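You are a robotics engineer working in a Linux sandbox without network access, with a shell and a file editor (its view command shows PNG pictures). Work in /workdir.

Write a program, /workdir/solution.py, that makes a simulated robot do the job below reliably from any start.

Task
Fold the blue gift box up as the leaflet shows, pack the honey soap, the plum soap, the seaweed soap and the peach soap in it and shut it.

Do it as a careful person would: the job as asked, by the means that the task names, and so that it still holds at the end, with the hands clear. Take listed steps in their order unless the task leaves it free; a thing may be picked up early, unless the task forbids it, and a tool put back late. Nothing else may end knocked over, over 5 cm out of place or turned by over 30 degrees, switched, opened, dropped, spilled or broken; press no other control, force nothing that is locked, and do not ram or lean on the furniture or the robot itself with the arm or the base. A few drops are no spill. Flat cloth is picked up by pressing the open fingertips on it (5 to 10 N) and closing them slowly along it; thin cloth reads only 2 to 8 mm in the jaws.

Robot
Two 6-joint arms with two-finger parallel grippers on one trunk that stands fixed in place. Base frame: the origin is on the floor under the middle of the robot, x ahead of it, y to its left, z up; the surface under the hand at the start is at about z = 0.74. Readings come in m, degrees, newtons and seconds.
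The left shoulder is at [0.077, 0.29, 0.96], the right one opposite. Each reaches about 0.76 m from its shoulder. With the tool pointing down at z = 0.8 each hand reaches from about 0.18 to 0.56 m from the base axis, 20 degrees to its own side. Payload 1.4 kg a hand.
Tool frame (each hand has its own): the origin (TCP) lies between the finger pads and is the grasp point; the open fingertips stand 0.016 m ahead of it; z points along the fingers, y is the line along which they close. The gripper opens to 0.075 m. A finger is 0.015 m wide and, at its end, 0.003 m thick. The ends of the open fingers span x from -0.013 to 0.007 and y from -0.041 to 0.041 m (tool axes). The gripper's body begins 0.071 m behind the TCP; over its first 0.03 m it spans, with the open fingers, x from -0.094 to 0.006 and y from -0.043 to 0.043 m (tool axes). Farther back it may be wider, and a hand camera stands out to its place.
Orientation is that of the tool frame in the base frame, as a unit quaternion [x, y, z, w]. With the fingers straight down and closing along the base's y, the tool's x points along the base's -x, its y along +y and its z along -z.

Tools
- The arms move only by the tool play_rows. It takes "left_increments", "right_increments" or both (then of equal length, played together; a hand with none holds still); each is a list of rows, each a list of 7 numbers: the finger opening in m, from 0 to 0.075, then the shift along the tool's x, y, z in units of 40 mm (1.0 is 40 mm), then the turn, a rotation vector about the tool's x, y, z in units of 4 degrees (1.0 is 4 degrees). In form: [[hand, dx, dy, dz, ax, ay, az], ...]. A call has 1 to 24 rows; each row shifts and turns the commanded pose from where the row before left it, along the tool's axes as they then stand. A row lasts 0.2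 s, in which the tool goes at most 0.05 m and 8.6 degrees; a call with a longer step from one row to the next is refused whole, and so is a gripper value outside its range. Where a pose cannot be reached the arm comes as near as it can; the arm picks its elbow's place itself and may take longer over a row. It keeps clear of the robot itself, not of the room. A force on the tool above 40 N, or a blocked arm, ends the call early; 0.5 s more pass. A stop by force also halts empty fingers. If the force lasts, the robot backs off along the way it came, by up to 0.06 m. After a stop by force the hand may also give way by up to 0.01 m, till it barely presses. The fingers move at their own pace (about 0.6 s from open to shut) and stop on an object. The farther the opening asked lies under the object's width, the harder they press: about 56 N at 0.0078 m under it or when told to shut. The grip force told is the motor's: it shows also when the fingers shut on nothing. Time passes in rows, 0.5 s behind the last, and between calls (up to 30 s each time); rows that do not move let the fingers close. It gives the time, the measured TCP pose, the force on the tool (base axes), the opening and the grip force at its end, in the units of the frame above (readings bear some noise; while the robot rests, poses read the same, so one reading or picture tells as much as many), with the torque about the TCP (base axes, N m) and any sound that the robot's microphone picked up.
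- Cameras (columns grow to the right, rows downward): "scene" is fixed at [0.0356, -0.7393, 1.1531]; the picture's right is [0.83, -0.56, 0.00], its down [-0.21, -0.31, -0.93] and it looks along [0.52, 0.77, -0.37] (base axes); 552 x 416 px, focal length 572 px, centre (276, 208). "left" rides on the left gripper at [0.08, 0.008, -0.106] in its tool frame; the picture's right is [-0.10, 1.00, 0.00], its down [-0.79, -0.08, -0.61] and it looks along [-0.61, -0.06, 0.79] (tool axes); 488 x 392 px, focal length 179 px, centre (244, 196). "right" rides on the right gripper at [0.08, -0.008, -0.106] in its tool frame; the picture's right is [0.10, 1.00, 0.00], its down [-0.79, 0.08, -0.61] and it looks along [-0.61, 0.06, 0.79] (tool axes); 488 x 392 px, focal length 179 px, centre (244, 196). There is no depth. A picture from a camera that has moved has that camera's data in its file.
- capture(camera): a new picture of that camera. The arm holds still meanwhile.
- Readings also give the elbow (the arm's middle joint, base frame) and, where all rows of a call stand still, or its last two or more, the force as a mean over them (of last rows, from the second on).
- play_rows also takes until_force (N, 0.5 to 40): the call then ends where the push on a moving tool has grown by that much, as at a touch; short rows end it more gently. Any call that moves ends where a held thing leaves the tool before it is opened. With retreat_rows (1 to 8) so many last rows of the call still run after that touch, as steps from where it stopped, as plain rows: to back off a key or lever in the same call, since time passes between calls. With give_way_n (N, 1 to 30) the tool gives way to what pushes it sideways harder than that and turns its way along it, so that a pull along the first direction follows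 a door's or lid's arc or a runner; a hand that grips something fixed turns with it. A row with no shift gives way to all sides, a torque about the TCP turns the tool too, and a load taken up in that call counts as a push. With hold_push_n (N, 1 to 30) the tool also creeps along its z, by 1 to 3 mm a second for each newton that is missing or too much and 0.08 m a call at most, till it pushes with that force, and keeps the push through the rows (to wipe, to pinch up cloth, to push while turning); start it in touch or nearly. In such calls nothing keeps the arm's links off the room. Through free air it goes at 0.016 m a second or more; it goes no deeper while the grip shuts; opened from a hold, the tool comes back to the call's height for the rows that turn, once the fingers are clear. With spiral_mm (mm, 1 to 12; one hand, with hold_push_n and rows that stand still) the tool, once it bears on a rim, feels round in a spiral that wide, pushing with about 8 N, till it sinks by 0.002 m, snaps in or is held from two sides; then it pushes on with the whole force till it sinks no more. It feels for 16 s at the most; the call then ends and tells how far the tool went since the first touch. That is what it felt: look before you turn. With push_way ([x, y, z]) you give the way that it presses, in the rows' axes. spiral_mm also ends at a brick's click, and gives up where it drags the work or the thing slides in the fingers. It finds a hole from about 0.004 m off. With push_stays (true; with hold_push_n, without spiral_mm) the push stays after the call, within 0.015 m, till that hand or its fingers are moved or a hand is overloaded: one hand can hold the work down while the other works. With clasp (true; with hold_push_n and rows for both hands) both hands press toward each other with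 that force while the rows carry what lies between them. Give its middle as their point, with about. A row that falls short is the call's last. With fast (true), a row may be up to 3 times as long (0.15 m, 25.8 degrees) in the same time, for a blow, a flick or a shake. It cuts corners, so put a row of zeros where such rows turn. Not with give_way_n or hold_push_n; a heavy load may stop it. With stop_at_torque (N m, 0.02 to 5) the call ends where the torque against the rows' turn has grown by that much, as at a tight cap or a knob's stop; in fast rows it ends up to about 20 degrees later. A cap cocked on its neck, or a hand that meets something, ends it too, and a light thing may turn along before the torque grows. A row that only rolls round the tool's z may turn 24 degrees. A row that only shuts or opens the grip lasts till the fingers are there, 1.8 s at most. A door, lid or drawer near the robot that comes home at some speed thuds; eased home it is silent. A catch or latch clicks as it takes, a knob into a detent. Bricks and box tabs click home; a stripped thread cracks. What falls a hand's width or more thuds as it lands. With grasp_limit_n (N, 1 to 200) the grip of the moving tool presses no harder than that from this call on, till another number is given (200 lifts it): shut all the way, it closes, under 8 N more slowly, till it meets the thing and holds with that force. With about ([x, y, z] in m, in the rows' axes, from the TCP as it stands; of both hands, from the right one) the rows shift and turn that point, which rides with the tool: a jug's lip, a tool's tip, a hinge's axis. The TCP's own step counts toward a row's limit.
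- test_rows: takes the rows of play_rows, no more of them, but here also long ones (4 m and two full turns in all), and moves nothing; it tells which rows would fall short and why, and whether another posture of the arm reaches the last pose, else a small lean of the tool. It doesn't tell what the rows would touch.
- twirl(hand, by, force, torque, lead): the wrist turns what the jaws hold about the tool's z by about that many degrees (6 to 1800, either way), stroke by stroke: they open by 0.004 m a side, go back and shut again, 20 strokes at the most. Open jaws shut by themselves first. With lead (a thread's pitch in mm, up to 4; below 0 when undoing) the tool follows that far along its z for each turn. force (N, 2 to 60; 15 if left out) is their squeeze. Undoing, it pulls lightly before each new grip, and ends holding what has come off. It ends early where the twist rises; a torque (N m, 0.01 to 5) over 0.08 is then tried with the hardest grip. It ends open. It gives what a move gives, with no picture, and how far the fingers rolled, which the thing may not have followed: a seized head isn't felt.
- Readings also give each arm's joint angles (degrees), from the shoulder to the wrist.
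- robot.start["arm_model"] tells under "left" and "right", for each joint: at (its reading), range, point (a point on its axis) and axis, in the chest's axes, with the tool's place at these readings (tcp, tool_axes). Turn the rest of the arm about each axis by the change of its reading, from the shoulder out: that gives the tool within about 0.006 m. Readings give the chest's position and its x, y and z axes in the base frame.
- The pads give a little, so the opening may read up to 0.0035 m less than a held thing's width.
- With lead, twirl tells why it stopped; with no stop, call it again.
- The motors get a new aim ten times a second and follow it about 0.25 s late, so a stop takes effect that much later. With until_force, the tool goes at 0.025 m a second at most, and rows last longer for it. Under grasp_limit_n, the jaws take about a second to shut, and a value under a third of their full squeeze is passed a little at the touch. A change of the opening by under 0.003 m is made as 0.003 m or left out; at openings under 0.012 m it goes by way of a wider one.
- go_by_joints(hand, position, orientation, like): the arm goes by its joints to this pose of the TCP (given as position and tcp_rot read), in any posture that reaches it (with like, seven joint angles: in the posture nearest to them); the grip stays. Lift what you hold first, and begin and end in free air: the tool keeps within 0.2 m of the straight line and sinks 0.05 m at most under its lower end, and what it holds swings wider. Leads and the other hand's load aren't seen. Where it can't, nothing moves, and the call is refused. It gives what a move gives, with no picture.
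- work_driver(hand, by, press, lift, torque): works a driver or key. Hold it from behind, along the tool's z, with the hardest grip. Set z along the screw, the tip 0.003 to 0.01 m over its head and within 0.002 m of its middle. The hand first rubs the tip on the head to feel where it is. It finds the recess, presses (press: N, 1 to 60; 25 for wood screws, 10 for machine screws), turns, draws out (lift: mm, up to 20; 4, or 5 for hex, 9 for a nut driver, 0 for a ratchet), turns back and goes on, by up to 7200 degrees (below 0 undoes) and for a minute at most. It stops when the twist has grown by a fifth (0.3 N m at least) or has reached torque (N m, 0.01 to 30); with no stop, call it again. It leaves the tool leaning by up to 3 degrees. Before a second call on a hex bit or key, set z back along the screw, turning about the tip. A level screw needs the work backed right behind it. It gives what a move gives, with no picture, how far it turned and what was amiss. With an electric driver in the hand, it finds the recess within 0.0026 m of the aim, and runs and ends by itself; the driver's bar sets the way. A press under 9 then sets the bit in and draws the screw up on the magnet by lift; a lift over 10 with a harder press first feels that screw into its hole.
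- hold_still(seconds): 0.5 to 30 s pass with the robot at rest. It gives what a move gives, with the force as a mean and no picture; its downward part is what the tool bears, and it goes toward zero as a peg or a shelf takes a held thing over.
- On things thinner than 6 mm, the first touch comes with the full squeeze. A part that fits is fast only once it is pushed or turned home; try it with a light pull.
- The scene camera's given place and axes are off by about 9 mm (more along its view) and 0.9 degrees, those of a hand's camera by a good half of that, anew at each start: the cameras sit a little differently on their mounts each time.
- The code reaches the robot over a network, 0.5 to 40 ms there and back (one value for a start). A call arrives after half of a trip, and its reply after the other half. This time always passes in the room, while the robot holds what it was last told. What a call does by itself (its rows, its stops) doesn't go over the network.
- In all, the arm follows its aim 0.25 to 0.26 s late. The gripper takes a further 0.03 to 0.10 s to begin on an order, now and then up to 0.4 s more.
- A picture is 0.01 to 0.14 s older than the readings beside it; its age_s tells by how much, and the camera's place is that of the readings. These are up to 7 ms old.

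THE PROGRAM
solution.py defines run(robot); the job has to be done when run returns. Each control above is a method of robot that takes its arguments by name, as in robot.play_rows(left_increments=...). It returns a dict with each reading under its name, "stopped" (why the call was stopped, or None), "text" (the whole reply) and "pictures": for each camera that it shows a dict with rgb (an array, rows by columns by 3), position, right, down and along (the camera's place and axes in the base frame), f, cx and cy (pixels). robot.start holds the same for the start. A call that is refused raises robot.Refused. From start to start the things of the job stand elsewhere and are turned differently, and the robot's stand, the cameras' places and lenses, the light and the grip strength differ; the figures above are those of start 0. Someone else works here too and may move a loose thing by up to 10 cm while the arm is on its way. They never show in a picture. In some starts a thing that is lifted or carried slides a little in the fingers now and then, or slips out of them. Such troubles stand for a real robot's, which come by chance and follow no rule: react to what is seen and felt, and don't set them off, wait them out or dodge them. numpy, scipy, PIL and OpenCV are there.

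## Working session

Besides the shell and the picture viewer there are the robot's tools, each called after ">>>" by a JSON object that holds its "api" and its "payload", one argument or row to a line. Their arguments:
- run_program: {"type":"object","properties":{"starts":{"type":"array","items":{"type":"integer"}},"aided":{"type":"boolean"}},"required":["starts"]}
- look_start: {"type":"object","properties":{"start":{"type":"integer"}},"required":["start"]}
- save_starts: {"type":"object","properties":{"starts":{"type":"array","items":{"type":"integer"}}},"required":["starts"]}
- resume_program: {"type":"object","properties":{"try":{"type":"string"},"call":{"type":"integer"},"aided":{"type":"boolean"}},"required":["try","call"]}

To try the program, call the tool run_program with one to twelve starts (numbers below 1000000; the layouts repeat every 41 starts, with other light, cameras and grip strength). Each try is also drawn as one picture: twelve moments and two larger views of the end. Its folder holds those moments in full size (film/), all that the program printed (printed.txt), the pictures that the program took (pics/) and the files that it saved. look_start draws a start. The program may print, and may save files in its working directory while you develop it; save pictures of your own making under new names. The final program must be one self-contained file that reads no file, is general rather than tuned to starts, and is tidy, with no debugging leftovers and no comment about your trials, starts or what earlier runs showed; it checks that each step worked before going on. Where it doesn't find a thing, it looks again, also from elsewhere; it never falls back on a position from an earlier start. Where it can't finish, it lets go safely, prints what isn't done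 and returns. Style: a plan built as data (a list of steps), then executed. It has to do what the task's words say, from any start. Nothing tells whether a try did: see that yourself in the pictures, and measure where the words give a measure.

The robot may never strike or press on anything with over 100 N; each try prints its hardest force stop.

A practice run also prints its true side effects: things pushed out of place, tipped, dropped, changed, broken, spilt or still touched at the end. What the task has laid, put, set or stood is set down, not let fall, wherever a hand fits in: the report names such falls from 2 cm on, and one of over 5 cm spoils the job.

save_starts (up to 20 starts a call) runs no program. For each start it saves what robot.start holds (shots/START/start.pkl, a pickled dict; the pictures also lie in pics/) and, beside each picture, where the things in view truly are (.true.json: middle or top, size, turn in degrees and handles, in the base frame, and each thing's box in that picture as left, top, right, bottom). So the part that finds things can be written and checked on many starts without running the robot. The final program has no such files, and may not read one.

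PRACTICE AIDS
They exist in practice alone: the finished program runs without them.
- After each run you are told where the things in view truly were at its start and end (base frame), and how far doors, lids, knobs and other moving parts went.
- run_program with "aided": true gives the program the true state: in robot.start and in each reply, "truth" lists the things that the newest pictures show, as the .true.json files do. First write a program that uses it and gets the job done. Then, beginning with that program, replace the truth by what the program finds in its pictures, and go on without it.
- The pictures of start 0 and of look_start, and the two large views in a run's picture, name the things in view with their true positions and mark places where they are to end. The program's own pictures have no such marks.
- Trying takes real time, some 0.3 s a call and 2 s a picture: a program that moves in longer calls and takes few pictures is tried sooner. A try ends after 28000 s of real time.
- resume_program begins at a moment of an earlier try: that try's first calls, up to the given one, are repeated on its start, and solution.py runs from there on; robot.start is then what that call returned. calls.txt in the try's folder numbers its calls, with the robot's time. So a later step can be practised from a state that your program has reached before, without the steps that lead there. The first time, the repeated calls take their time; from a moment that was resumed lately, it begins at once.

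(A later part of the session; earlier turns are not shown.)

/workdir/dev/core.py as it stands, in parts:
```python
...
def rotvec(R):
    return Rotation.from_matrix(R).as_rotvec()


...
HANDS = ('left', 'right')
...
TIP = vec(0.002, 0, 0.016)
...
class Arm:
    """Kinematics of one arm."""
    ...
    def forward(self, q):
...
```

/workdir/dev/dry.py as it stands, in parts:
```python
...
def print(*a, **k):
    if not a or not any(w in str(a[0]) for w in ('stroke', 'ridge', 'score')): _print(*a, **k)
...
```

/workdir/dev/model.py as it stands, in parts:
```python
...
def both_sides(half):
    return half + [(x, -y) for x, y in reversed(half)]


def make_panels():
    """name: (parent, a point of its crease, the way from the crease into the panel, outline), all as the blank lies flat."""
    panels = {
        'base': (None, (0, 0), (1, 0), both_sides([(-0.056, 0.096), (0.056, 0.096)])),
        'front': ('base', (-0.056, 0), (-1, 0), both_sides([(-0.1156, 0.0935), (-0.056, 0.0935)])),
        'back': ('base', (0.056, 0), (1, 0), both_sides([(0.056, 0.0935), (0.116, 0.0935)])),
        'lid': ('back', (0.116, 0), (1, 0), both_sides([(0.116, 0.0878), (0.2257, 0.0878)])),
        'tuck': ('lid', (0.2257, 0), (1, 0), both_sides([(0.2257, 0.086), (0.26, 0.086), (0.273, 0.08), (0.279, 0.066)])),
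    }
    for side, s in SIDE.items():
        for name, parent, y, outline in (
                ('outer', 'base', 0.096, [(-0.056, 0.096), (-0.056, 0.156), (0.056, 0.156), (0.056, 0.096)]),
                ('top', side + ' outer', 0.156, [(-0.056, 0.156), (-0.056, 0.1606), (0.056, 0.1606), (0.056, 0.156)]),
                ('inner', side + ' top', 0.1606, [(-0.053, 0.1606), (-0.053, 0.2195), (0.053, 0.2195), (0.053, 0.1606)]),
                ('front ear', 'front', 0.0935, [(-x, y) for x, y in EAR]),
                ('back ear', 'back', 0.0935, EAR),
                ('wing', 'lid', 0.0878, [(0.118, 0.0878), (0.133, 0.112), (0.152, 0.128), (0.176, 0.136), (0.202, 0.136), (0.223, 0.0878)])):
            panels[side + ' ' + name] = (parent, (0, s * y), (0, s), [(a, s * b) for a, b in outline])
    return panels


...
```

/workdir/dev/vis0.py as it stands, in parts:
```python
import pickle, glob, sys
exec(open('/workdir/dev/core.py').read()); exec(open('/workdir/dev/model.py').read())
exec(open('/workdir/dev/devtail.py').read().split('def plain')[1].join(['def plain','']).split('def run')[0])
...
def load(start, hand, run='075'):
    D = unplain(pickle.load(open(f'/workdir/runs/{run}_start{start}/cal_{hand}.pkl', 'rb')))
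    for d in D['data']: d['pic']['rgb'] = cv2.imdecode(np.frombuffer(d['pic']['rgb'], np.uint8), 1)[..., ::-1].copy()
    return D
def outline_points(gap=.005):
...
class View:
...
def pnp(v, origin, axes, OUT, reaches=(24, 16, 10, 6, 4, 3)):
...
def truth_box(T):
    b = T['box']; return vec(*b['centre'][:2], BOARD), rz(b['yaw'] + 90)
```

```bash
cd /workdir; cat dev/steps.py
```

```text
def lean(out=0, forward=0, yaw=0):
    """A left hand's turn: its body leans outward, its tip points forward, its slanted flank is turned inward."""
    return ry(-forward) @ rx(-out) @ rz(-yaw) @ DOWN


FORWARD, INWARD, UP = vec(1, 0, 0), vec(0, -1, 0), vec(0, 0, 1)


class Job:
    def __init__(self, robot):
        self.rig = Rig(robot)
        self.origin, self.axes, self.folds = vec(0, 0, 0), np.eye(3), {}

    def way(self, hand, p, R, grip=0.0, at=TIP, push=(0, 0, 0)):
        """A waypoint in the box's frame, given as for the left hand and mirrored for the right."""
        M = np.eye(3) if hand == 'left' else MIRROR
        return Way(self.origin + self.axes @ M @ p, self.axes @ M @ R @ M, grip, M @ at, self.axes @ M @ push)

    def local(self, p):
        return (p - self.origin) @ self.axes

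    def move(self, hand, ways, **options):
        self.rig.move({hand: ways}, **options)

    def locate(self, tag='', cams=('scene',), keep=False, **expected):
        self.folds.update({k.replace('_', ' '): v for k, v in expected.items()})
        if self.rig.robot.T is None: return
        angles(self, tag, cams)
        for k, t in self.rig.robot.T.items():
            if 'now' in t: self.folds[k.replace(' wall top', ' top').replace(' wall', '').replace('lid wing', 'wing').replace('lid tuck', 'tuck')] = t['now']
        if keep: return
        b = self.rig.robot.T['box']
        self.origin, self.axes = vec(*b['centre'][:2], BOARD), rz(b['yaw'] + 90)


def press(job, hand, p, R, force=18, side=(0, 0)):
    spot = job.way(hand, (*p, CARD), R)
    job.move(hand, [spot.but(0.07 * UP - 0.04 * spot.R[:, 2]), spot.but(0.015 * UP)])
    job.move(hand, [spot, job.way(hand, (*p, CARD), R, push=(*side, -force))], step=0.005)


def back_off(job, hand, by=0.07, up=0.03):
    now = job.rig.way[hand].but(push=(0, 0, 0))
    job.move(hand, [now, now.but(up * UP - by * now.R[:, 2])], newton=6)


def bear(job, hand, force):
    job.move(hand, job.rig.way[hand].but(push=-force * UP), newton=5)


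def park(job, hand):
    job.move(hand, job.way(hand, (-0.06, 0.23, 0.13), lean(20, 10, 30)))


def swing(job, hand, crease, inward, angle, radius, R, along=0.0, across=0.0, grip=0.0, at=TIP, normal=UP):
    """The waypoint at a flap's face, pushing toward its crease (along) and onto its face (across)."""
    radial = -cos(angle) * inward + sin(angle) * normal
    tangent = sin(angle) * inward + cos(angle) * normal
    return job.way(hand, crease + radius * radial, R, grip, at, across * tangent - along * radial)


def stroke_edge(job, hand, crease, inward, radius, back, stages):
    """Presses the fingertips on a flap's edge and draws it up. Tells how many stages the edge stayed with them."""
    rig, R = job.rig, lean(back, 20)
    at = min((vec(x, y, 0.016) for x in (-0.003, 0.007) for y in (-0.003, 0.003)), key=lambda c: R @ c @ (UP - 0.5 * inward))

    def flat(gap, z, forward=0, down=0):
        return job.way(hand, crease - (radius + gap) * inward + z * UP, R, 0, at, forward * inward - down * UP)

    def overshoot():
        way = rig.way[hand]
        return (rig.point(hand) - way.p) @ (job.way(hand, crease, R).p - way.p) / radius

    job.move(hand, [flat(0.025, 0.035), flat(0.015, 0.012)])
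    job.move(hand, [flat(0.015, 0, 0, 5), flat(-0.01, -0.003, 1, 5), flat(0, 0, stages[0][0][1], 5)], step=0.006, newton=2)
    most, angle, held = overshoot() + 0.009, 0, 0
    out = [round(overshoot() * 1000)]
    for stage in stages:
        job.move(hand, [swing(job, hand, crease, inward, a, radius, R, force, 1, at=at) for a, force in stage], newton=2)
        angle = stage[-1][0]
        out.append(round(overshoot() * 1000))
        if overshoot() > most:
            break
        held += 1
    print('   stroke', back, out, held)
    job.move(hand, [swing(job, hand, crease, inward, a, radius + d, R, at=at) for a, d in ((angle, 0.008), (max(angle - 15, 15), 0.03))], newton=4)
    return held


def pry(job, hand, flap, crease, radius):
    """Lifts a flat flap by friction on its edge, far enough to stay ajar."""
    lift = [[(a, 8) for a in range(2, 21, 2)], [(a, 8) for a in range(23, 45, 3)]]
    widen = [[(a, min(6, 8 - a / 10)) for a in range(3, 70, 4)]]
    for back in (-5, -1, 3, -8, 8, -3, 12, 1) * 2:
        if stroke_edge(job, hand, crease, INWARD, radius, back, lift):
            job.locate('lift', (hand,))
            stroke_edge(job, hand, crease, INWARD, radius, 18, widen)
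            job.locate('widen', (hand,), **{flap: 25})
            if job.folds[flap] > 17:
                return
    raise Trouble('a flap would not lift')


def drag(job):
    if job.rig.robot.T is None: return
    job.locate()
    if job.origin[0] < 0.385: return
    ways = {h: job.way(h, (0.02, 0.075, CARD), lean(22)) for h in HANDS}
    shift = vec(0.37 - 0.02 - job.origin[0], 0, 0)
    job.rig.move({h: [w.but(0.06 * UP), w.but(0.015 * UP)] for h, w in ways.items()})
    job.rig.move({h: [w, w.but(push=(0, 0, -5))] for h, w in ways.items()}, step=0.005)
    job.rig.move({h: [w.but(shift, push=(-2.5, 0, -5)), w.but(shift, push=(0, 0, -3)), w.but(shift + 0.06 * UP)] for h, w in ways.items()}, step=0.01)
    job.locate()


def pry_side(job, hand):
    park(job, hand)
    press(job, OTHER[hand], (0.0, 0.0), lean(38, 0, 30), 20, side=(0, -4))
    pry(job, hand, hand + ' inner', vec(0, 0.1606, 0), 0.06)
    back_off(job, OTHER[hand])
    park(job, OTHER[hand])


def pry_wing(job):
    job.move('right', job.way('right', (0.12, 0.2, 0.1), lean(0, 20)))
    press(job, 'left', (0.18, 0.03), lean(38, 20, 20), 20, side=(0, -4))
    pry(job, 'right', 'right wing', vec(0.188, 0.0878, 0), 0.048)
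    back_off(job, 'left')


def raise_back(job):
    hand, crease = 'right', vec(DEPTH, 0.078, 0)
    press(job, 'left', (-0.01, 0.06), lean(38, 5, 30))
    R = lean(50, 10, 0)
    job.move(hand, [job.way(hand, p, R) for p in ((0.155, 0.175, 0.05), (0.155, 0.16, 0.015))])
    ways = [job.way(hand, (0.155, y, 0.008), R, push=(0, -f, 0)) for y, f in ((0.145, 0), (0.1, 2))]
    ways += [swing(job, hand, vec(DEPTH, y, 0), -FORWARD, a, r, lean(52, 10 - a / 6), 0, 1.5) for a, r, y in ((15, 0.098, 0.09), (30, 0.09, 0.078), (60, 0.078, 0.078), (90, 0.078, 0.078))]
    job.move(hand, ways, step=0.01)
    show(job, hand); job.locate(90)
    job.move(hand, [swing(job, hand, vec(DEPTH, y, 0), -FORWARD, a, r, lean(52, 10 - a / 6)) for a, r, y in ((60, 0.078, 0.085), (30, 0.085, 0.09), (12, 0.09, 0.1), (15, 0.09, 0.18))]
             + [job.way(hand, (0.1, 0.21, 0.1), lean(30, 10))], step=0.02)
    job.locate('rel', back=24)


def tip_back(job):
    hand = 'left'
    back_off(job, hand, 0.05)
    R = lean(22, 12, 10)
    job.move(hand, [job.way(hand, (0.1, 0.05, 0.1), R), job.way(hand, (0.125, 0.03, 0.07), R)])
    job.folds['back'] = 0
    job.move(hand, [swing(job, hand, vec(DEPTH, 0.03, 0), -FORWARD, a, 0.075, R) for a in (35, 15, 2)] + [job.way(hand, (0.131, 0.03, CARD), R, push=(0, 0, -14))], step=0.008)
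    job.locate('tipped', keep=True)


def pinch_front(job):
    hand = 'right'
    def hold(tilt, angle, grip, back=0.0, down=0):
        crease = vec(DEPTH - 2 * DEPTH * cos(tilt), 0.066, 2 * DEPTH * sin(tilt))
        return job.way(hand, crease + (0.04 + back) * vec(-cos(angle), 0, sin(angle)), lean(20, 90 - angle, 90), grip, vec(0, 0, 0), -down * UP)
    job.move(hand, [job.way(hand, (-0.08, 0.15, 0.15), lean(20, 20, 60), 0.07), hold(25, 62, 0.07, 0.055), hold(25, 52, 0.07, 0.02), hold(25, 52, 0.07)], step=0.02)
    job.locate('at', ('scene', 'right'), keep=True)
    job.move(hand, [hold(25, 52, 0)] * 4)
    show(job, hand); job.locate('shut', keep=True)
    back_off(job, 'left', 0.05, 0.08)
    job.move(hand, [hold(12, 70, 0), hold(0, 92, 0, down=3), hold(0, 55, 0, down=3)], step=0.008, turn=5)
    show(job, hand); job.locate('up', keep=True)
    press(job, 'left', (-0.03, 0.07), lean(30, 20, 90), 20)
    job.move(hand, [hold(0, 55, 0.03)] * 3 + [hold(0, 60, 0.03, 0.07), job.way(hand, (-0.02, 0.2, 0.13), lean(25, 10, 45))])
    job.locate('done', front=45)


def flatten_back(job):
    hand = 'right'
    R = lean(50, 5)
    job.move(hand, [job.way(hand, p, R) for p in ((0.11, 0.2, 0.09), (0.135, 0.17, 0.015), (0.135, 0.13, 0.012))])
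    def arc(points, across, along=0, step=0.012):
        job.move(hand, [swing(job, hand, vec(DEPTH, 0.072, 0), -FORWARD, a, r, lean(50, np.interp(a, (10, 70), (5, -6))), along, across) for a, r in points], step=step)
        show(job, hand)
    arc(((20, 0.08), (40, 0.078), (60, 0.076), (80, 0.07), (95, 0.06), (110, 0.052), (125, 0.048), (140, 0.046)), 3); job.locate(140)
    arc([(a, 0.05) for a in (125, 110)], 0); job.locate(110)
    bear(job, 'left', 2); job.locate('light')
    arc([(a, 0.055) for a in range(95, 49, -15)], 0); job.locate('rel')
    job.move(hand, job.way(hand, (0.1, 0.2, 0.07), lean(50, 0)))
    back_off(job, 'left', 0.06, 0.03); job.locate('gone', back=70, lid=-12)


def hold_base(job, hand):
    job.locate()
    park(job, OTHER[hand])
    press(job, hand, (0.04, 0.064), lean(33, 5, 90), 20)


def let_go(job, hand):
    back_off(job, hand, 0.04, 0.07)


def fold_front(job):
    hand = 'right'
    crease = vec(-DEPTH, 0.05, 0)
    def edge(a):
        return job.way(hand, crease + 0.06 * vec(-cos(a), 0, sin(a)) + vec(-0.003, 0, -0.014), lean(27, 13, 90), push=(1.5, 0, 0))
    def face(a, f):
        return swing(job, hand, crease, FORWARD, a, 0.048, lean(27, np.interp(a, (90, 130), (13, 8)), 90), 0, f)
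    job.move(hand, [job.way(hand, p, lean(27, 13, 90)) for p in ((-0.11, 0.1, 0.1), (-0.128, 0.05, 0.07), (-0.125, 0.05, 0.018))])
    job.folds['front'] = 0
    job.move(hand, [edge(a) for a in (35, 55, 70)] + [face(a, 3) for a in (85, 100, 115, 130)] + [face(145, 6), face(160, 14)], step=0.012); show(job, hand); job.locate(160)
    job.move(hand, face(172, 24), step=0.012); show(job, hand); job.locate(172)
    job.move(hand, [face(a, 0) for a in (150, 130, 115)], step=0.012, newton=5); job.locate(115)
    bear(job, 'left', 3)
    job.move(hand, [face(a, 0) for a in range(100, 69, -15)], step=0.012); job.locate('rel', front=90, left_front_ear=-39, right_front_ear=-39)
    bear(job, 'left', 20)
    job.move(hand, [job.way(hand, p, lean(27, 13, 90)) for p in ((-0.085, 0.05, 0.05), (-0.1, 0.09, 0.09))])


def wall_axes(wall, angle):
    """A long wall's crease, the way up it, and its inward normal."""
    s = 1 if wall == 'back' else -1
    return s * DEPTH * FORWARD, s * cos(angle) * FORWARD + sin(angle) * UP, -s * sin(angle) * FORWARD + cos(angle) * UP


def on_front(job, hand, angle, grip=0.0, back=0.0, force=0):
    crease, up, _ = wall_axes('front', angle)
    R = lean(42, 90 - angle, 90)
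    return job.way(hand, crease - 0.054 * INWARD + 0.044 * up - back * R[:, 2], R, grip, vec(0, 0, 0), -force * up)


def hold_front(job, hand):
    job.locate()
    angle = job.folds['front']
    job.move(hand, [on_front(job, hand, angle, 0.035, back) for back in (0.09, 0.05)])
    job.move(hand, on_front(job, hand, angle, 0.035), step=0.012)
    job.move(hand, [on_front(job, hand, angle)] * 6 + [on_front(job, hand, angle, force=8)], grasp_limit_n=15)
    show(job, hand)


def release(job, hand, by=0.06):
    now = job.rig.way[hand].but(push=(0, 0, 0))
    job.move(hand, [now] + [now.but(grip=0.025)] * 2, newton=6)
    back_off(job, hand, by, 0.02)


EAR_LEANS = {'front': ((30, 90, 170), (32, 32, 30), (23, 10, -6), (90, 90, 90)),
             'back': ((0, 60, 120, 170), (51, 48, 30, 28), (-3, 17, 25, 30), (0, 10, 30, 35))}


def fold_ear(job, hand, wall):
    holder = OTHER[hand]
    job.locate()
    rest, (knots, *turns) = job.folds[wall], EAR_LEANS[wall]

    def slant(a):
        return np.interp(a, (-30, -8), (89, 77)) if wall == 'front' else np.interp(a, (100, 176), (rest, 42))

    def at(a, force=0):
        crease, up, normal = wall_axes(wall, slant(a))
        crease = crease - 0.0935 * INWARD + np.interp(a, (-50, 0), (0.034, 0.026)) * up
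        radius = 0.031 / cos(a) if a < 30 else 0.036
        return swing(job, hand, crease, INWARD, a, radius, lean(*(np.interp(a, knots, t) for t in turns)), 0, force, normal=normal)

    first = -58 if wall == 'front' else -27
    start = at(first)
    above = 0.055 * UP if wall == 'front' else -0.05 * start.R[:, 2]
    job.move(hand, [start.but(above + 0.02 * UP), start.but(above), start])
    job.folds[hand + ' ' + wall + ' ear'] = 91
    sweep = [a for a in (-45, -30, -19, -8, *range(15, 136, 20)) if a > first]
    ways = {hand: [at(a, 1) for a in sweep]}
    if wall == 'front':
        ways[holder] = [on_front(job, holder, slant(a), force=8) for a in sweep]
    job.rig.move(ways, step=0.01); show(job, hand); job.locate(135, keep=True)
    job.move(hand, [at(a, 1.4) for a in (150, 165, 176)], step=0.01); show(job, hand); job.locate(176, ('scene', hand), keep=True)
    job.move(hand, [at(a) for a in range(150, 74, -15)], step=0.015)
    back_off(job, hand, 0.06, 0.05)
    if wall == 'front':
        job.move(holder, on_front(job, holder, 90, force=8), turn=5)
    job.locate('rel', ('scene', hand), front=89, back=rest if wall == 'front' else 43)


def lid_hinge(wall):
    return vec(DEPTH + WALL * cos(wall), 0, WALL * sin(wall))


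def hold_ear(job, hand):
    job.locate()
    rest = job.folds['back']

    def at(wall, grip=0.0, back=0.0, push=(0, 0, 0), out=0):
        crease, up, normal = wall_axes('back', wall)
        R = lean(out, wall - rest - 3 + 250 * back)
        return job.way(hand, crease - 0.0935 * INWARD + 0.04 * up + 0.034 * normal - back * R[:, 2], R, grip, vec(0, 0, 0), push)

    job.move(hand, [at(rest, 0.035, back) for back in (0.08, 0.045)])
    job.move(hand, at(rest, 0.035), step=0.012)
    job.move(hand, [at(rest)] * 6, grasp_limit_n=45); show(job, hand); job.locate('pinched', ('scene', hand), keep=True)
    job.move(hand, [at(a, push=(-1, 0, -2)) for a in np.linspace(rest, 92, 6)] + [at(92, push=(-1, 0, -13), out=-3)], step=0.008, turn=5)
    show(job, hand); job.locate('upright', ('scene', hand), back=90)


def flatten_wing(job, hand):
    job.locate()
    rest = 90 + job.folds['lid']

    def at(a, lid, force=0):
        slope, normal = vec(cos(lid), 0, sin(lid)), vec(-sin(lid), 0, cos(lid))
        return swing(job, hand, lid_hinge(90) - 0.0878 * INWARD + 0.064 * slope, INWARD, a, 0.032, lean(np.interp(a, (-50, 0), (42, 35)), np.interp(a, (-50, 0), (35, 25)), 60), 0, -force, normal=normal)

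    wing = job.folds[hand + ' wing']
    start = at(wing + 45, rest)
    job.move(hand, [start.but(-0.05 * start.R[:, 2] + 0.02 * UP), start])
    job.move(hand, [at(wing, rest), at(0, rest - 8, 0.5), at(-25, rest - 16, 0.5), at(-48, rest - 24, 0.5)], step=0.01); show(job, hand); job.locate('pushed', ('scene', hand), keep=True)
    job.move(hand, [at(-20, rest - 12), at(20, rest)], step=0.015)
    job.move(hand, job.way(hand, (0.01, 0.2, 0.13), lean(45, 15, 20)))
    job.locate('rel', ('scene', hand), **{hand + ' wing': -15})


def roll_side(job, hand):
    job.locate()
    crease, R = vec(-0.012, WIDTH, 0), lean(52, 10)
    job.move(hand, [job.way(hand, p, R) for p in ((-0.012, 0.2, 0.12), (-0.012, 0.24, 0.09), (-0.012, 0.24, 0.02), (-0.012, 0.235, 0.009))], step=0.02)
    job.move(hand, [job.way(hand, (-0.012, y, 0.008), R, push=(0, -1.5, 0)) for y in (0.19, 0.15)]
             + [swing(job, hand, crease, INWARD, a, 0.044, lean(np.interp(a, (20, 80), (52, 70)), 10 + a / 6), 0, 1.3) for a in (15, 35, 55, 75, 86)], step=0.012)
    show(job, hand); job.locate('up', ('scene', hand), keep=True)

    def jaws(fold, part=1.0):
        low, pitch, x = (np.interp(fold, (50, 120), v) for v in ((0.044, 0.026), (25, 36), (-0.012, 0.005)))
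        y, z = 0.004 + 0.042 * sin(fold), 0.062 + 0.042 * cos(fold) - low
        grip = part * math.hypot(y, z)
        return job.way(hand, (x, WIDTH + 0.002, low), lean(math.degrees(math.atan2(z, y)), pitch), grip, vec(0.002, grip / 2, 0.016), INWARD - np.interp(fold, (50, 90), (0, 2)) * UP)

    def go(tag, ways, **k):
        job.move(hand, ways, **k); show(job, hand); job.locate(tag, ('scene', hand), keep=True)

    go('open', [jaws(28, part) for part in np.linspace(0.1, 1, 8)])
    go(112, [jaws(a) for a in range(32, 113, 4)])


def seat_side(job, hand):
    job.locate()
    rig, ridge = job.rig, vec(-0.026, WIDTH - 0.0025, 0.064)

    def palm(out, force, grip, gap=0.003, lift=0.0):
        return job.way(hand, ridge + lift * UP, rx(-out) @ lean(0, 47), grip, vec(0.007, grip / 2 - gap, -0.06), force * (sin(out / 2) * INWARD - UP))

    def go(tag, ways, **k):
        job.move(hand, ways, **k); show(job, hand); job.locate(tag, ('scene', hand), keep=True)
        return rig.clicks >= 2

    rig.clicks = 0
    go('on', [palm(24, 0, 0.052, 0.026, 0.006), palm(24, 5, 0.052, 0.026)], step=0.005, turn=4, grasp_limit_n=25)
    go('crack', [palm(24, 22, 0.052, 0.026)] + [palm(24 - k, 23, 0.052 - 0.003 * k, 0.026) for k in range(1, 7)])
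    go('light', [palm(18, 0, 0.034, 0.026, 0.004), palm(8, 0, 0.024, 0.011, 0.005), palm(0, 0, 0.013, 0.006, 0.005)] + [palm(0, 0, 0, 0, 0.005)] * 4, newton=5, turn=4)
    ridge[1] = abs(job.local(rig.point(hand))[1])
    print('   ridge', ridge)
    for force in (20, 24, 28, 28):
        if (go('press', [palm(0, 3, 0.014), palm(0, force, 0.014)]) or go('shut', [palm(0, force, g) for g in (0.011, 0.008, 0, 0, 0, 0)])
                or go('open', [palm(0, force, 0.014)] * 3 + [palm(0, 3, 0.014)], newton=4)):
            break
    else:
        raise Trouble('no click')
    go('hold', [palm(0, 3, 0.006)] * 2 + [palm(0, 14, 0, 0)] * 3, grasp_limit_n=20, newton=5)
    job.folds.update({hand + ' outer': 90, hand + ' top': 90, hand + ' inner': 90})


def pack(job, hand, name, y):
    job.locate()
    rig = job.rig
    soap = rig.robot.T[name + ' soap'] if rig.robot.T else {'centre': (0.5, 0.3 * SIDE[hand]), 'yaw': 30}
    pad = vec(-0.003, 0, 0.016)

    def grips():
        for flip in (0, 180):
            for out in (0, 10, 20, -10, -20):
                put = job.way(hand, (0.001, y, CARD + 0.004), lean(out, 0, 90), at=pad)
                spin = wrap(soap['yaw'] + flip - math.degrees(math.atan2(job.axes[1, 0], job.axes[0, 0])))
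                take = Way(vec(*soap['centre'][:2], BOARD + 0.004), rz(spin) @ put.R, 0.075, pad)
                yield min(20, rig.margin(hand, [take.but(0.07 * UP), take]), rig.margin(hand, [put.but(0.08 * UP), put])) - 0.1 * abs(out - 5) - 0.01 * abs(spin), take, put

    score, take, put = max(grips(), key=lambda g: g[0])
    print('   score', score)
    put = put.but(R=job.axes @ ry(-4) @ job.axes.T @ put.R)
    job.move(hand, [rig.way[hand].but(0.04 * UP, grip=0.075), take.but(0.07 * UP), take.but(0.03 * UP)]); job.locate('over', (hand,))
    job.move(hand, [take] * 2)
    job.move(hand, [take.but(grip=0)] * 6, grasp_limit_n=15); show(job, hand)
    gates = [job.way(hand, (x, y, 0.09), lean(10, 0, 75), at=pad) for x, y in ((-0.01, 0.25), (-0.015, 0.12))]
    job.move(hand, [take.but(0.08 * UP, grip=0), *gates, put.but(0.08 * UP)], step=0.03); job.locate('hover', ('scene', hand)); show(job, hand)
    job.move(hand, [put, put.but(push=-2 * UP)]); show(job, hand)
    job.move(hand, [put.but(grip=0.064)] * 3 + [put.but(0.08 * UP, grip=0.064)]); job.locate('put', ('scene', hand))
    if rig.robot.T: print('   soap', (job.local(vec(*rig.robot.T[name + ' soap']['centre'])) * 1000).round(), rig.robot.T[name + ' soap']['yaw'])
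    job.move(hand, [gate.but(grip=0.064) for gate in gates[::-1]])


def lid_axes(lid):
    """The lid's crease, the way up the lid and its inward normal."""
    return vec(DEPTH, 0, WALL), vec(-sin(lid), 0, cos(lid)), vec(-cos(lid), 0, -sin(lid))


def on_tuck(job, hand, lid, tuck, grip=0.0, back=0.0, force=0):
    crease, up, _ = lid_axes(lid)
    along = lid_axes(lid + tuck)[1]
    z, x = cos(32) * INWARD - sin(32) * along, -sin(32) * INWARD - cos(32) * along
    p = crease + 0.11 * up + 0.017 * along - 0.066 * INWARD + back * -INWARD
    return job.way(hand, p, np.array([x, np.cross(z, x), z]).T, grip, push=-force * up)


def hold_tuck(job, hand):
    job.locate()
    park(job, OTHER[hand])
    lid = job.folds['lid'] + 6
    job.move(hand, [on_tuck(job, hand, lid, 0, 0.07, back) for back in (0.08, 0.04)])
    job.move(hand, on_tuck(job, hand, lid, 0, 0.07), step=0.015)
    job.move(hand, [on_tuck(job, hand, lid, 0)] * 6, grasp_limit_n=40); show(job, hand); job.locate('pinched', ('scene', hand), keep=True)
    job.move(hand, [on_tuck(job, hand, lid, 0, force=4), on_tuck(job, hand, 8, 0, force=4), on_tuck(job, hand, 8, 0, force=6)], turn=5)
    show(job, hand); job.locate('held', ('scene', hand), lid=8)


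def fold_tuck(job, hand):
    job.move(hand, [on_tuck(job, hand, lid, a, force=5) for lid, a in ((2, 20), (-4, 40), (-10, 60), (-14, 80), (-15, 98))]); show(job, hand); job.locate(98, ('scene', 'right'), keep=True)
    job.move(hand, [on_tuck(job, hand, lid, a, force=3) for lid, a in ((-8, 75), (4, 50))])
    job.folds['tuck'] = 47


def fold_wing(job, hand):
    job.locate()
    crease, up, normal = lid_axes(job.folds['lid'])

    def at(a, force=0, gap=0.0):
        edge = lambda a, r: r * (sin(a) * normal - cos(a) * INWARD)
        reach = edge(a, 0.031) if a > 45 else edge(a, 0.046) - edge(45, 0.015)
        press = cos(max(a, 45)) * normal + sin(max(a, 45)) * INWARD
        R = rz(-np.interp(a, (45, 110, 170), (45, 68, 55))) @ lean(0, np.interp(a, (45, 110), (58, 70)))
        return job.way(hand, crease + 0.054 * up - 0.0878 * INWARD + reach - (0.004 + gap) * press, R, push=force * press)

    start = at(-14, gap=0.008)
    aside = start.but(job.axes @ (0, SIDE[hand] * 0.035, 0))
    job.move(hand, [aside.but(-0.06 * start.R[:, 2]), aside, start], step=0.02)
    job.move(hand, [at(a, 1.2 * (a > 0)) for a in (-5, 10, 25, 45, 60)], step=0.01); show(job, hand); job.locate(60, ('scene', hand), keep=True)
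    job.move(hand, [at(a, 1.6) for a in (80, 100, 120, 140)], step=0.01); show(job, hand); job.locate(140, ('scene', hand), keep=True)
    job.move(hand, [at(160, 2), at(176, 3)], step=0.01); show(job, hand); job.locate(176, ('scene', hand), keep=True)
    job.move(hand, [at(a) for a in (150, 125, 100, 75)] + [at(60, gap=0.02)], step=0.015)
    back_off(job, hand, 0.06, 0.02)
    job.locate('rel', ('scene', hand), **{hand + ' wing': 89})


def free_tuck(job, hand):
    now = job.rig.way[hand].but(push=(0, 0, 0))
    job.move(hand, [now] + [now.but(grip=0.04)] * 3 + [now.but(job.axes @ (0, SIDE[hand] * 0.08, 0), grip=0.04)], newton=6)
    job.locate('free', ('scene', hand), lid=0)


def follow(job, hand, ways, most=0.015, **options):
    """Goes from waypoint to waypoint and makes up for what the soft arm trails."""
    lead = vec(0, 0, 0)
    for way in ways:
        job.move(hand, way.but(lead), **options)
        lead += 0.8 * (way.p - job.rig.point(hand))
        lead *= most / max(most, np.linalg.norm(lead))


def shut_lid(job, hand):
    job.locate()
    park(job, OTHER[hand])
    rest = job.folds['lid']

    def astride(lid, tuck, grip, down=0.0, press=0.0):
        crease, up, normal = lid_axes(lid)
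        _, along, inward = lid_axes(lid + tuck)
        p = crease + 0.11 * up + 0.036 * along - CARD * inward - 0.015 * INWARD
        return job.way(hand, p, lean(28, max(2, lid - 28), 90), grip, vec(0.002, -grip / 2, 0.016), press * normal - down * up)

    def on_top(lid, pitch, grip, press=0.0, lift=0.0):
        crease, up, normal = lid_axes(lid)
        p = crease + 0.076 * up - CARD * normal - 0.015 * INWARD + lift * UP
        return job.way(hand, p, lean(28, pitch, 90), grip, vec(0.002, grip / 2, 0.016), press * normal)

    def go(tag, ways, f=follow, **k):
        f(job, hand, ways, **k); show(job, hand); job.locate(tag, ('scene', 'left', 'right'), keep=True)

    start = astride(rest, 30, 0.05)
    job.move(hand, [start.but(job.axes @ (-0.02, SIDE[hand] * 0.13, 0.02)), start], grasp_limit_n=200)
    go('on', [astride(*a) for a in ((rest, 55, 0.05, 0.5), (rest + 2, 78, 0.05, 2), (8, 100, 0.05, 2.8), (17, 110, 0.046, 2.8, 0.6), (25, 114, 0.042, 2.8, 0.8),
                                    (28, 115, 0.038, 2.8, 0.9))], step=0.01)
    go(40, [astride(lid, 115, 0.038, down, 1) for lid, down in ((33, 2), (40, 1.2))], step=0.006)
    go(56, [astride(lid, 115, 0.038, 0.8, 1) for lid in (48, 56)], step=0.006)
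    go(70, [astride(lid, 115, 0.038, 0.6, 1) for lid in (63, 70)], step=0.005)
    job.folds.update(lid=70, tuck=105)
    go('free', [on_top(71, pitch, g, 2) for pitch, g in ((32, 0.038), (22, 0.042), (12, 0.05), (8, 0.06))], Job.move, step=0.005, turn=4)
    go('home', [on_top(80, 8, 0.06, 2), on_top(90, 14, 0.06, 3), on_top(90, 14, 0.06, 5)], Job.move, step=0.005)
    go('off', [on_top(90, 14, 0.06), on_top(90, 14, 0.06, lift=0.08)], Job.move, step=0.01)
    job.rig.robot.T and job.rig.robot.hold_still(seconds=10); job.locate('later')


def test_release(job, hand):
    release(job, hand)
    job.locate('away', ('scene', hand), keep=True)


PLAN = [('drag', drag), ('pry right', pry_side, 'right'), ('pry left', pry_side, 'left'), ('pry wing', pry_wing),
        ('raise back', raise_back), ('tip back', tip_back), ('pinch front', pinch_front), ('flatten back', flatten_back),
        ('hold', hold_base, 'left'), ('fold front', fold_front), ('go', let_go, 'left'), ('hold', hold_front, 'left'),
        ('ear', fold_ear, 'right', 'front'), ('ear', fold_ear, 'right', 'back'), ('hold', hold_front, 'right'), ('go', release, 'left'), ('ear', fold_ear, 'left', 'front'), ('ear', fold_ear, 'left', 'back'),
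        ('hold ear', hold_ear, 'left'), ('go', release, 'right'), ('wing', flatten_wing, 'right'),
        ('roll', roll_side, 'right'), ('seat', seat_side, 'right'), ('go', release, 'left'), ('roll', roll_side, 'left'), ('seat', seat_side, 'left'),
        ('release', test_release, 'left'), ('release', test_release, 'right'), ('park', park, 'left'), ('park', park, 'right'), ('pack', pack, 'right', 'peach', 0.06), ('pack', pack, 'left', 'honey', 0.06), ('pack', pack, 'right', 'plum', 0.02), ('pack', pack, 'left', 'seaweed', 0.02),
        ('hold tuck', hold_tuck, 'right'), ('wing', fold_wing, 'left'), ('go', free_tuck, 'right'),
        ('hold tuck', hold_tuck, 'left'), ('wing', fold_wing, 'right'), ('tuck', fold_tuck, 'left'), ('go', free_tuck, 'left'), ('shut', shut_lid, 'right')]
```

```bash
cd /workdir; cat dev/x_cal.py; cat dev/dry.py; cat dev/lg; cat dev/sheet.py; ls runs | tail -8; ls shots | head -50 | tr '\n' ' '
```

```text
def survey(job, hand):
    rig, rng = job.rig, np.random.default_rng(5 + SIDE[hand])
    job.origin, job.axes = vec(0.39, 0, BOARD), np.eye(3)
    job.move(OTHER[hand], job.way(OTHER[hand], (-0.08, 0.3, 0.17), lean(20, 10, 30)))
    data, n = [], 0
    while n < 26:
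        out, forward, yaw = rng.uniform(0, 60), rng.uniform(0, 55), rng.choice([0, 30, 60, 90, 90])
        w = job.way(hand, (rng.uniform(-0.09, 0.09), rng.uniform(0, 0.17), rng.uniform(0.04, 0.15)), lean(out, forward, yaw), rng.choice([0, 0.03, 0.075]))
        path = [rig.way[hand].toward(w, f) for f in (0.25, 0.5, 0.75, 1)]
        low = min((v.p + v.R @ (vec(*c) - v.at))[2] - BOARD for v in path for c in ((0.09, 0, -0.11), (-0.094, 0.04, -0.071), (-0.094, -0.04, -0.071)))
        near = min((v.p + v.R @ (vec(*c) - v.at))[0] for v in path for c in ((0.09, 0, -0.11), (0, 0, -0.2), (-0.094, 0, -0.071)))
        if low < 0.06 or near < 0.22 or rig.margin(hand, path) < 10: continue
        n += 1
        try: job.move(hand, w)
        except Trouble as e: print(e); continue
        before = rig.last
        rep = rig.robot.capture(camera=hand)
        pic = {k: (np.array(v).tolist() if k != 'rgb' else cv2.imencode('.png', v[..., ::-1])[1].tobytes()) for k, v in rep['pictures'][hand].items()}
        data.append(dict(hand=hand, pic=pic, q=rig.joints(hand).tolist(), pose=[np.array(a).tolist() for a in rig.pose(hand)], told=[np.array(a).tolist() for a in rig.told[hand]], grip=rig.opening(hand), lean=(out, forward, int(yaw)), keys=list(rep)))
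    pickle.dump(plain(dict(data=data, T=rig.robot.T, model=rig.robot.start['arm_model'], chest=(rig.robot.start['chest position'], rig.robot.start['chest axes']))), open('cal_%s.pkl' % hand, 'wb'))
    rig.robot.capture(camera='scene')
PLAN = [('survey', survey, 'left'), ('survey', survey, 'right')]
"""dry.py [first step] [last step] : follows the waypoints ideally and reports tight spots"""
import sys, pickle; sys.path.insert(0, '/workdir/dev')
import numpy as np
from fitcoll import frames, gap, stack, centres
SP = np.load('/workdir/dev/spheres.npy'); SP[SP[:, 0] == 3, 4] += .006
kw = dict(x.split('=') for x in sys.argv[1:] if '=' in x); a = [int(x) for x in sys.argv[1:] if '=' not in x]
exec('\n'.join(open('/workdir/dev/%s.py' % p).read() for p in ['core', 'model', 'steps'] + ([kw['x_']] if 'x_' in kw else [])))
import cv2
def cloud(g, h):
    P = []; N = []
    for s in (1, -1):
        for d in np.linspace(0.022, .087, 8):
            for x in np.linspace(.007, -.003 - 1.045 * d, 6):
                for y in (g / 2, g / 2 + .003 + .27 * d * (1 - .5 * (.007 - x) / .1)): P.append((x, s * y, .016 - d)); N.append('finger')
    for x in np.linspace(-.094, .006, 6):
        for y in np.linspace(-.047, .047, 7):
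            for z in (-.071, -.1): P.append((x, y, z)); N.append('palm')
    for x in (-.014, .014):
        for y in (-.014, .014):
            for z in (-.014, .014): P.append((.085 + x, y + .008 * SIDE[h], -.11 + z)); N.append('cam')
    for x in np.linspace(0, .08, 6): P.append((x, 0, -.105)); N.append('rod')
    return np.array(P), N
def panel_dist(P, folds):
    out = {}
    for n, (R, t) in panel_frames(folds).items():
        L = (P - t) @ R; poly = (np.array(PANELS[n][3]) * 1000).astype(np.float32)
        d = np.array([max(0, -cv2.pointPolygonTest(poly, (float(x * 1000), float(y * 1000)), True)) for x, y in L[:, :2]]) / 1000
        out[n] = np.hypot(d, L[:, 2] - .001)
    return out
class Dry(Rig):
    def move(s, ways, **k):
        ways = {h: w if isinstance(w, list) else [w] for h, w in ways.items()}; bad = {}
        def note(key, v, lim):
            if v < lim: bad[key] = min(bad.get(key, 999), round(v))
        for k in range(max(map(len, ways.values()))):
            ends = {h: w[min(k, len(w) - 1)] for h, w in ways.items()}
            for f in (.25, .5, .75, 1):
                now = {h: s.way[h].toward(ends[h], f) if h in ends else s.way[h] for h in HANDS}; F = {}
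                for h, w in now.items():
                    q, e = s.arm[h].inverse(w.p - w.R @ w.at, w.R, s.q[h])
                    if e > 1e-3: q, e = min([(q, e), s.arm[h].inverse(w.p - w.R @ w.at, w.R, s.joints(h))], key=lambda r: r[1])
                    s.q[h] = q if e < 1e-3 else s.joints(h); F[h] = stack([frames(h, q)])
                    if h not in ends: continue
                    r = s.arm[h].range; m = np.minimum(q - r[:, 0], r[:, 1] - q)
                    note(h[0] + ' IK', -e * 1000, -1); note('%s J%d' % (h[0], m.argmin() + 1), m.min(), 10)
                    P, N = cloud(w.grip, h); P = (P - w.at) @ w.R.T + w.p; C = centres(F[h], SP)[0][SP[:, 0] < 3]
                    rad = np.r_[np.zeros(len(P)), SP[SP[:, 0] < 3, 4]]; P = np.r_[P, C]; N = N + ['wrist'] * len(C)
                    z = (P[:, 2] - rad - BOARD) * 1000; z[np.array(N) == 'finger'] += 22; note(h[0] + ' low ' + N[z.argmin()], z.min(), 25)
                    note(h[0] + ' near', (P[:, 0] - rad)[P[:, 2] < .88].min() * 1000 if (P[:, 2] < .88).any() else 999, 175)
                    for n, d in panel_dist((P - job.origin) @ job.axes, job.folds).items():
                        d = (d - rad) * 1000; i = d.argmin()
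                        if panel_frames(job.folds)[n][0][2, 2] < .99: note('%s %s/%s' % (h[0], N[i], n), d[i], 8)
                note('GAP', gap(F['left'], F['right'], SP)[0] * 1000, 25)
            s.way.update(ends)
        if any('IK' in k for k in bad): bad = {k: v for k, v in bad.items() if 'IK' in k or ' J' in k}
        if 'all' not in kw: bad = {k: v for k, v in bad.items() if 'finger/' not in k}
        if bad and a[0] <= K: f = sys._getframe(1); f = f.f_back if f.f_code.co_name == 'move' else f; print('   ', f.f_code.co_name, f.f_lineno - OFF, bad)
    clicks = property(lambda s: 2, lambda s, v: None)
    def torque(s, h): return np.zeros(3)
    def point(s, h): return s.way[h].p
    def push(s, h): return s.way[h].push
    def opening(s, h): return s.way[h].grip if h in s.way else .075
OFF = sum(open('/workdir/dev/%s.py' % p).read().count('\n') + 1 for p in ('core', 'model'))
class R: start = pickle.load(open('/workdir/shots/0/start.pkl', 'rb')); T = None
Rig = Dry
_print = print
def print(*a, **k):
    if not a or not any(w in str(a[0]) for w in ('stroke', 'ridge', 'score')): _print(*a, **k)
def show(*a, **k): pass
def angles(*a, **k): pass
job = Job(R()); job.folds.update({'lid': -8, 'right wing': 58}); job.origin = vec(float(kw.get('x', .39)), float(kw.get('y', 0)), BOARD); job.axes = rz(float(kw.get('yaw', 0))); a += [0, 99][len(a):]
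for K, (name, action, *args) in enumerate(PLAN):
    if K > a[1]: break
    if K >= a[0]: print(K, name)
    action(job, *args)
#!/bin/bash
/workdir/dev/log $1 | sed -E 's/(bw|fw|lbe|lfe|liw|low|lwt|rbe|rfe|riw|row|rwt)=[-0-9]+ //g'
import sys,glob,os
from PIL import Image, ImageDraw
import numpy as np
# usage: sheet.py run|last pattern[,pattern] cols scale [crop] 
r=sys.argv[1]
r=sorted(glob.glob('/workdir/runs/*'))[-1] if r=='last' else sorted(glob.glob(f'/workdir/runs/{r}*'))[0]
fs=[]
for p in sys.argv[2].split(','):
    sl=None
    if '@' in p: p,sl=p.split('@')
    f=sorted(glob.glob(f'{r}/pics/*{p}*.png'),key=lambda x:int(os.path.basename(x).split('_')[0]))
    if sl: f=eval(f'f[{sl}]'); f=[f] if isinstance(f,str) else f
    fs+=f
cols=int(sys.argv[3]); sc=float(sys.argv[4])
crop=eval(sys.argv[5]) if len(sys.argv)>5 else None
ims=[]
for f in fs:
    m=Image.open(f).convert('RGB')
    if crop: m=m.crop(crop)
    m=Image.fromarray((255*(np.array(m)/255.)**0.75).astype('uint8'))
    m=m.resize((int(m.width*sc),int(m.height*sc)),Image.LANCZOS); ImageDraw.Draw(m).text((3,3),os.path.basename(f)[:-4],fill=(255,0,0)); ims.append(m)
w=max(m.width for m in ims);h=max(m.height for m in ims)
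W=Image.new('RGB',(w*cols,h*((len(ims)+cols-1)//cols)))
for i,m in enumerate(ims): W.paste(m,(w*(i%cols),h*(i//cols)))
W.save('/workdir/v/a.png'); print(W.size,len(ims))
071_start23
072_start23
073_start23
074_start23
075_start0
075_start18
075_start23
075_start6
0 1 10 11 12 13 14 15 16 17 18 19 2 20 21 22 23 24 25 26 27 28 29 3 4 5 6 7 8 9 
```

```bash
cd /workdir; python3 - <<'E'
import re
s=open('dev/model.py').read()
s=s.replace("both_sides([(0.2257, 0.086), (0.26, 0.086), (0.273, 0.08), (0.279, 0.066)])","both_sides([(0.2257, 0.0805), (0.259, 0.0805), (0.273, 0.0745), (0.279, 0.0605)])")
s=s.replace("[(0.118, 0.0878), (0.133, 0.112), (0.152, 0.128), (0.176, 0.136), (0.202, 0.136), (0.223, 0.0878)]","[(0.117, 0.0878), (0.122, 0.101), (0.13, 0.114), (0.145, 0.129), (0.165, 0.141), (0.2, 0.141), (0.2235, 0.0878)]")
s=s.replace("both_sides([(-0.1156, 0.0935), (-0.056, 0.0935)])","both_sides([(-0.105, 0.004), (-0.11, 0.01), (-0.1156, 0.011), (-0.1156, 0.0935), (-0.056, 0.0935)])")
open('dev/model.py','w').write(s)
E
cat > dev/a_cal.py <<'E'
exec(open('/workdir/dev/vis0.py').read())
OUT=outline_points(.004)
R={}
for st in (0,6,18,23):
  for h in HANDS:
    D=load(st,h); print(st,h,D.keys(), D['data'][0].keys()) if st==0 else 0
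    rows=[]
    for d in D['data']:
        v=View(d['pic'],d['pose'],d['grip']); o,a=truth_box(d['T'] if 'T' in d else D['T'])
        r=pnp(v,o,a,OUT)
        if r is None: continue
        rows.append(dict(d={k:x for k,x in d.items() if k!='pic'},vp=v.p,vR=v.R,f=v.f,c=v.c,**r))
    R[st,h]=dict(rows=rows,meta={k:x for k,x in D.items() if k!='data'})
    print(st,h,len(rows),np.mean([np.mean(abs(r['e'])<1) for r in rows]), np.mean([np.median(abs(r['e'])) for r in rows]))
pickle.dump(R,open('/workdir/dev/cal.pkl','wb'))
E
python3 dev/a_cal.py
```

```text
0 left dict_keys(['data', 'T', 'model', 'chest']) dict_keys(['hand', 'pic', 'q', 'pose', 'told', 'grip', 'lean', 'keys'])
0 left 26 0.931741881497622 0.12672140252408648
0 right dict_keys(['data', 'T', 'model', 'chest']) dict_keys(['hand', 'pic', 'q', 'pose', 'told', 'grip', 'lean', 'keys'])
0 right 26 0.9409502741700949 0.1278077971880845
6 left 26 0.9314886278154334 0.15435952288929114
6 right 26 0.9231343439064585 0.09993485540212424
18 left 26 0.9136102022392687 0.15603188130094597
18 right 26 0.8986701492905295 0.12964852111842792
23 left 26 0.9158927371806984 0.15249431272936181
23 right 26 0.9288678021837697 0.11316638967465625
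```

```bash
cd /workdir; cat > dev/a_cal2.py <<'E'
exec(open('/workdir/dev/vis0.py').read())
C=pickle.load(open('/workdir/dev/cal.pkl','rb'))
def prep(st,h):
    c=C[st,h]; m=c['meta']; arm=Arm(m['model'][h],np.array(m['chest'][0]),np.array(m['chest'][1])); out=[]
    for r in c['rows']:
        if len(r['e'])<80: continue
        d=r['d']; p,R=np.array(d['pose'][0]),np.array(d['pose'][1]); q=np.array(d['q'])
        mp,mR=R.T@(r['vp']-p),R.T@r['vR']
        cp,cR=r['cam']; tR=cR@mR.T; tp=cp-tR@mp
        out.append(dict(q=q,p=p,R=R,mp=mp,mR=mR,cp=cp,cR=cR,tp=tp,tR=tR,told=d['told'],sd=r['sd'],fk=arm.forward(q),lean=d['lean'],r=r))
    return arm,out
if __name__=='__main__':
  for st in (0,6,18,23):
    for h in HANDS:
        arm,o=prep(st,h)
        ep=np.array([(a['tp']+a['tR']@TIP-a['p']-a['R']@TIP) for a in o])*1000; er=np.degrees([rotvec(a['tR']@a['R'].T) for a in o]); el=np.degrees([rotvec(a['R'].T@a['tR']) for a in o])
        fk=np.array([a['fk'][0]-a['p'] for a in o])*1000; fr=np.degrees([rotvec(a['fk'][1]@a['R'].T) for a in o])
        print(st,h,len(o),'tip mean',ep.mean(0).round(1),'sd',ep.std(0).round(1),'rot world',er.mean(0).round(1),er.std(0).round(1),'tool',el.mean(0).round(1),el.std(0).round(1), 'fk',fk.mean(0).round(1),fk.std(0).round(1),abs(fr).max().round(2),'mount',o[0]['mp'].round(4))
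E
python3 dev/a_cal2.py
```

```text
0 left 26 tip mean [ 4.6  4.5 -6. ] sd [2.8 3.  1.8] rot world [ 1.4  2.3 -0.7] [0.8 0.4 0.2] tool [ 1.3  1.8 -0.1] [1.2 0.8 1.1] fk [-0.1  0.1 -0.1] [0.2 0.2 0.3] 0.13 mount [ 0.08   0.007 -0.105]
0 right 26 tip mean [ 3.1  7.8 -3.6] sd [6.1 2.4 4.6] rot world [-0.   3.3 -2.5] [0.6 1.3 0.6] tool [-0.8  1.5  3.9] [1.1 0.4 0.7] fk [ 0.3  0.1 -0.2] [0.2 0.2 0.2] 0.12 mount [ 0.079 -0.008 -0.107]
6 left 26 tip mean [-3.9  8.4  1.5] sd [2.9 2.5 1.5] rot world [-1.6  0.1  1.4] [0.4 0.5 0.5] tool [-0.2 -1.1 -1.8] [0.6 0.4 0.5] fk [-0.1  0.2  0.1] [0.2 0.2 0.2] 0.18 mount [ 0.08   0.007 -0.105]
6 right 26 tip mean [-2.9  2.7  3.9] sd [2.7 1.4 3.2] rot world [ 1.3 -3.3  0.7] [0.6 0.7 0.4] tool [ 1.8 -1.9 -1.8] [1.4 0.8 1.2] fk [-0.1  0.2  0.2] [0.3 0.2 0.2] 0.15 mount [ 0.079 -0.008 -0.107]
18 left 26 tip mean [ 4.3 -0.4 -6.2] sd [1.6 2.4 1.1] rot world [ 1.3 -0.9 -2. ] [0.5 0.7 0.4] tool [0.  0.5 2.6] [0.4 0.4 0.3] fk [-0.1  0.  -0.2] [0.3 0.3 0.2] 0.18 mount [ 0.079  0.007 -0.105]
18 right 26 tip mean [ 0.5 -3.  -2.5] sd [1.9 2.1 2.5] rot world [-1.   1.7 -0.8] [0.4 0.5 0.2] tool [-0.5  1.5  1.1] [0.8 0.4 0.8] fk [-0.   0.1 -0. ] [0.3 0.2 0.3] 0.19 mount [ 0.079 -0.008 -0.107]
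23 left 26 tip mean [-2.4 -1.   4.6] sd [2.4 1.7 3.4] rot world [-0.3 -3.5 -1.7] [0.6 0.9 0.5] tool [-1.  -1.8  3.2] [1.1 0.8 1. ] fk [-0.1  0.2 -0.3] [0.2 0.2 0.2] 0.14 mount [ 0.08   0.007 -0.106]
23 right 26 tip mean [-2.6 -9.  -3.5] sd [2.  3.3 4.2] rot world [-1.9  1.  -1.2] [0.4 0.7 0.5] tool [0.  2.1 0.7] [1.1 0.7 0.6] fk [-0.1  0.1 -0.3] [0.2 0.2 0.3] 0.19 mount [ 0.079 -0.008 -0.107]
```

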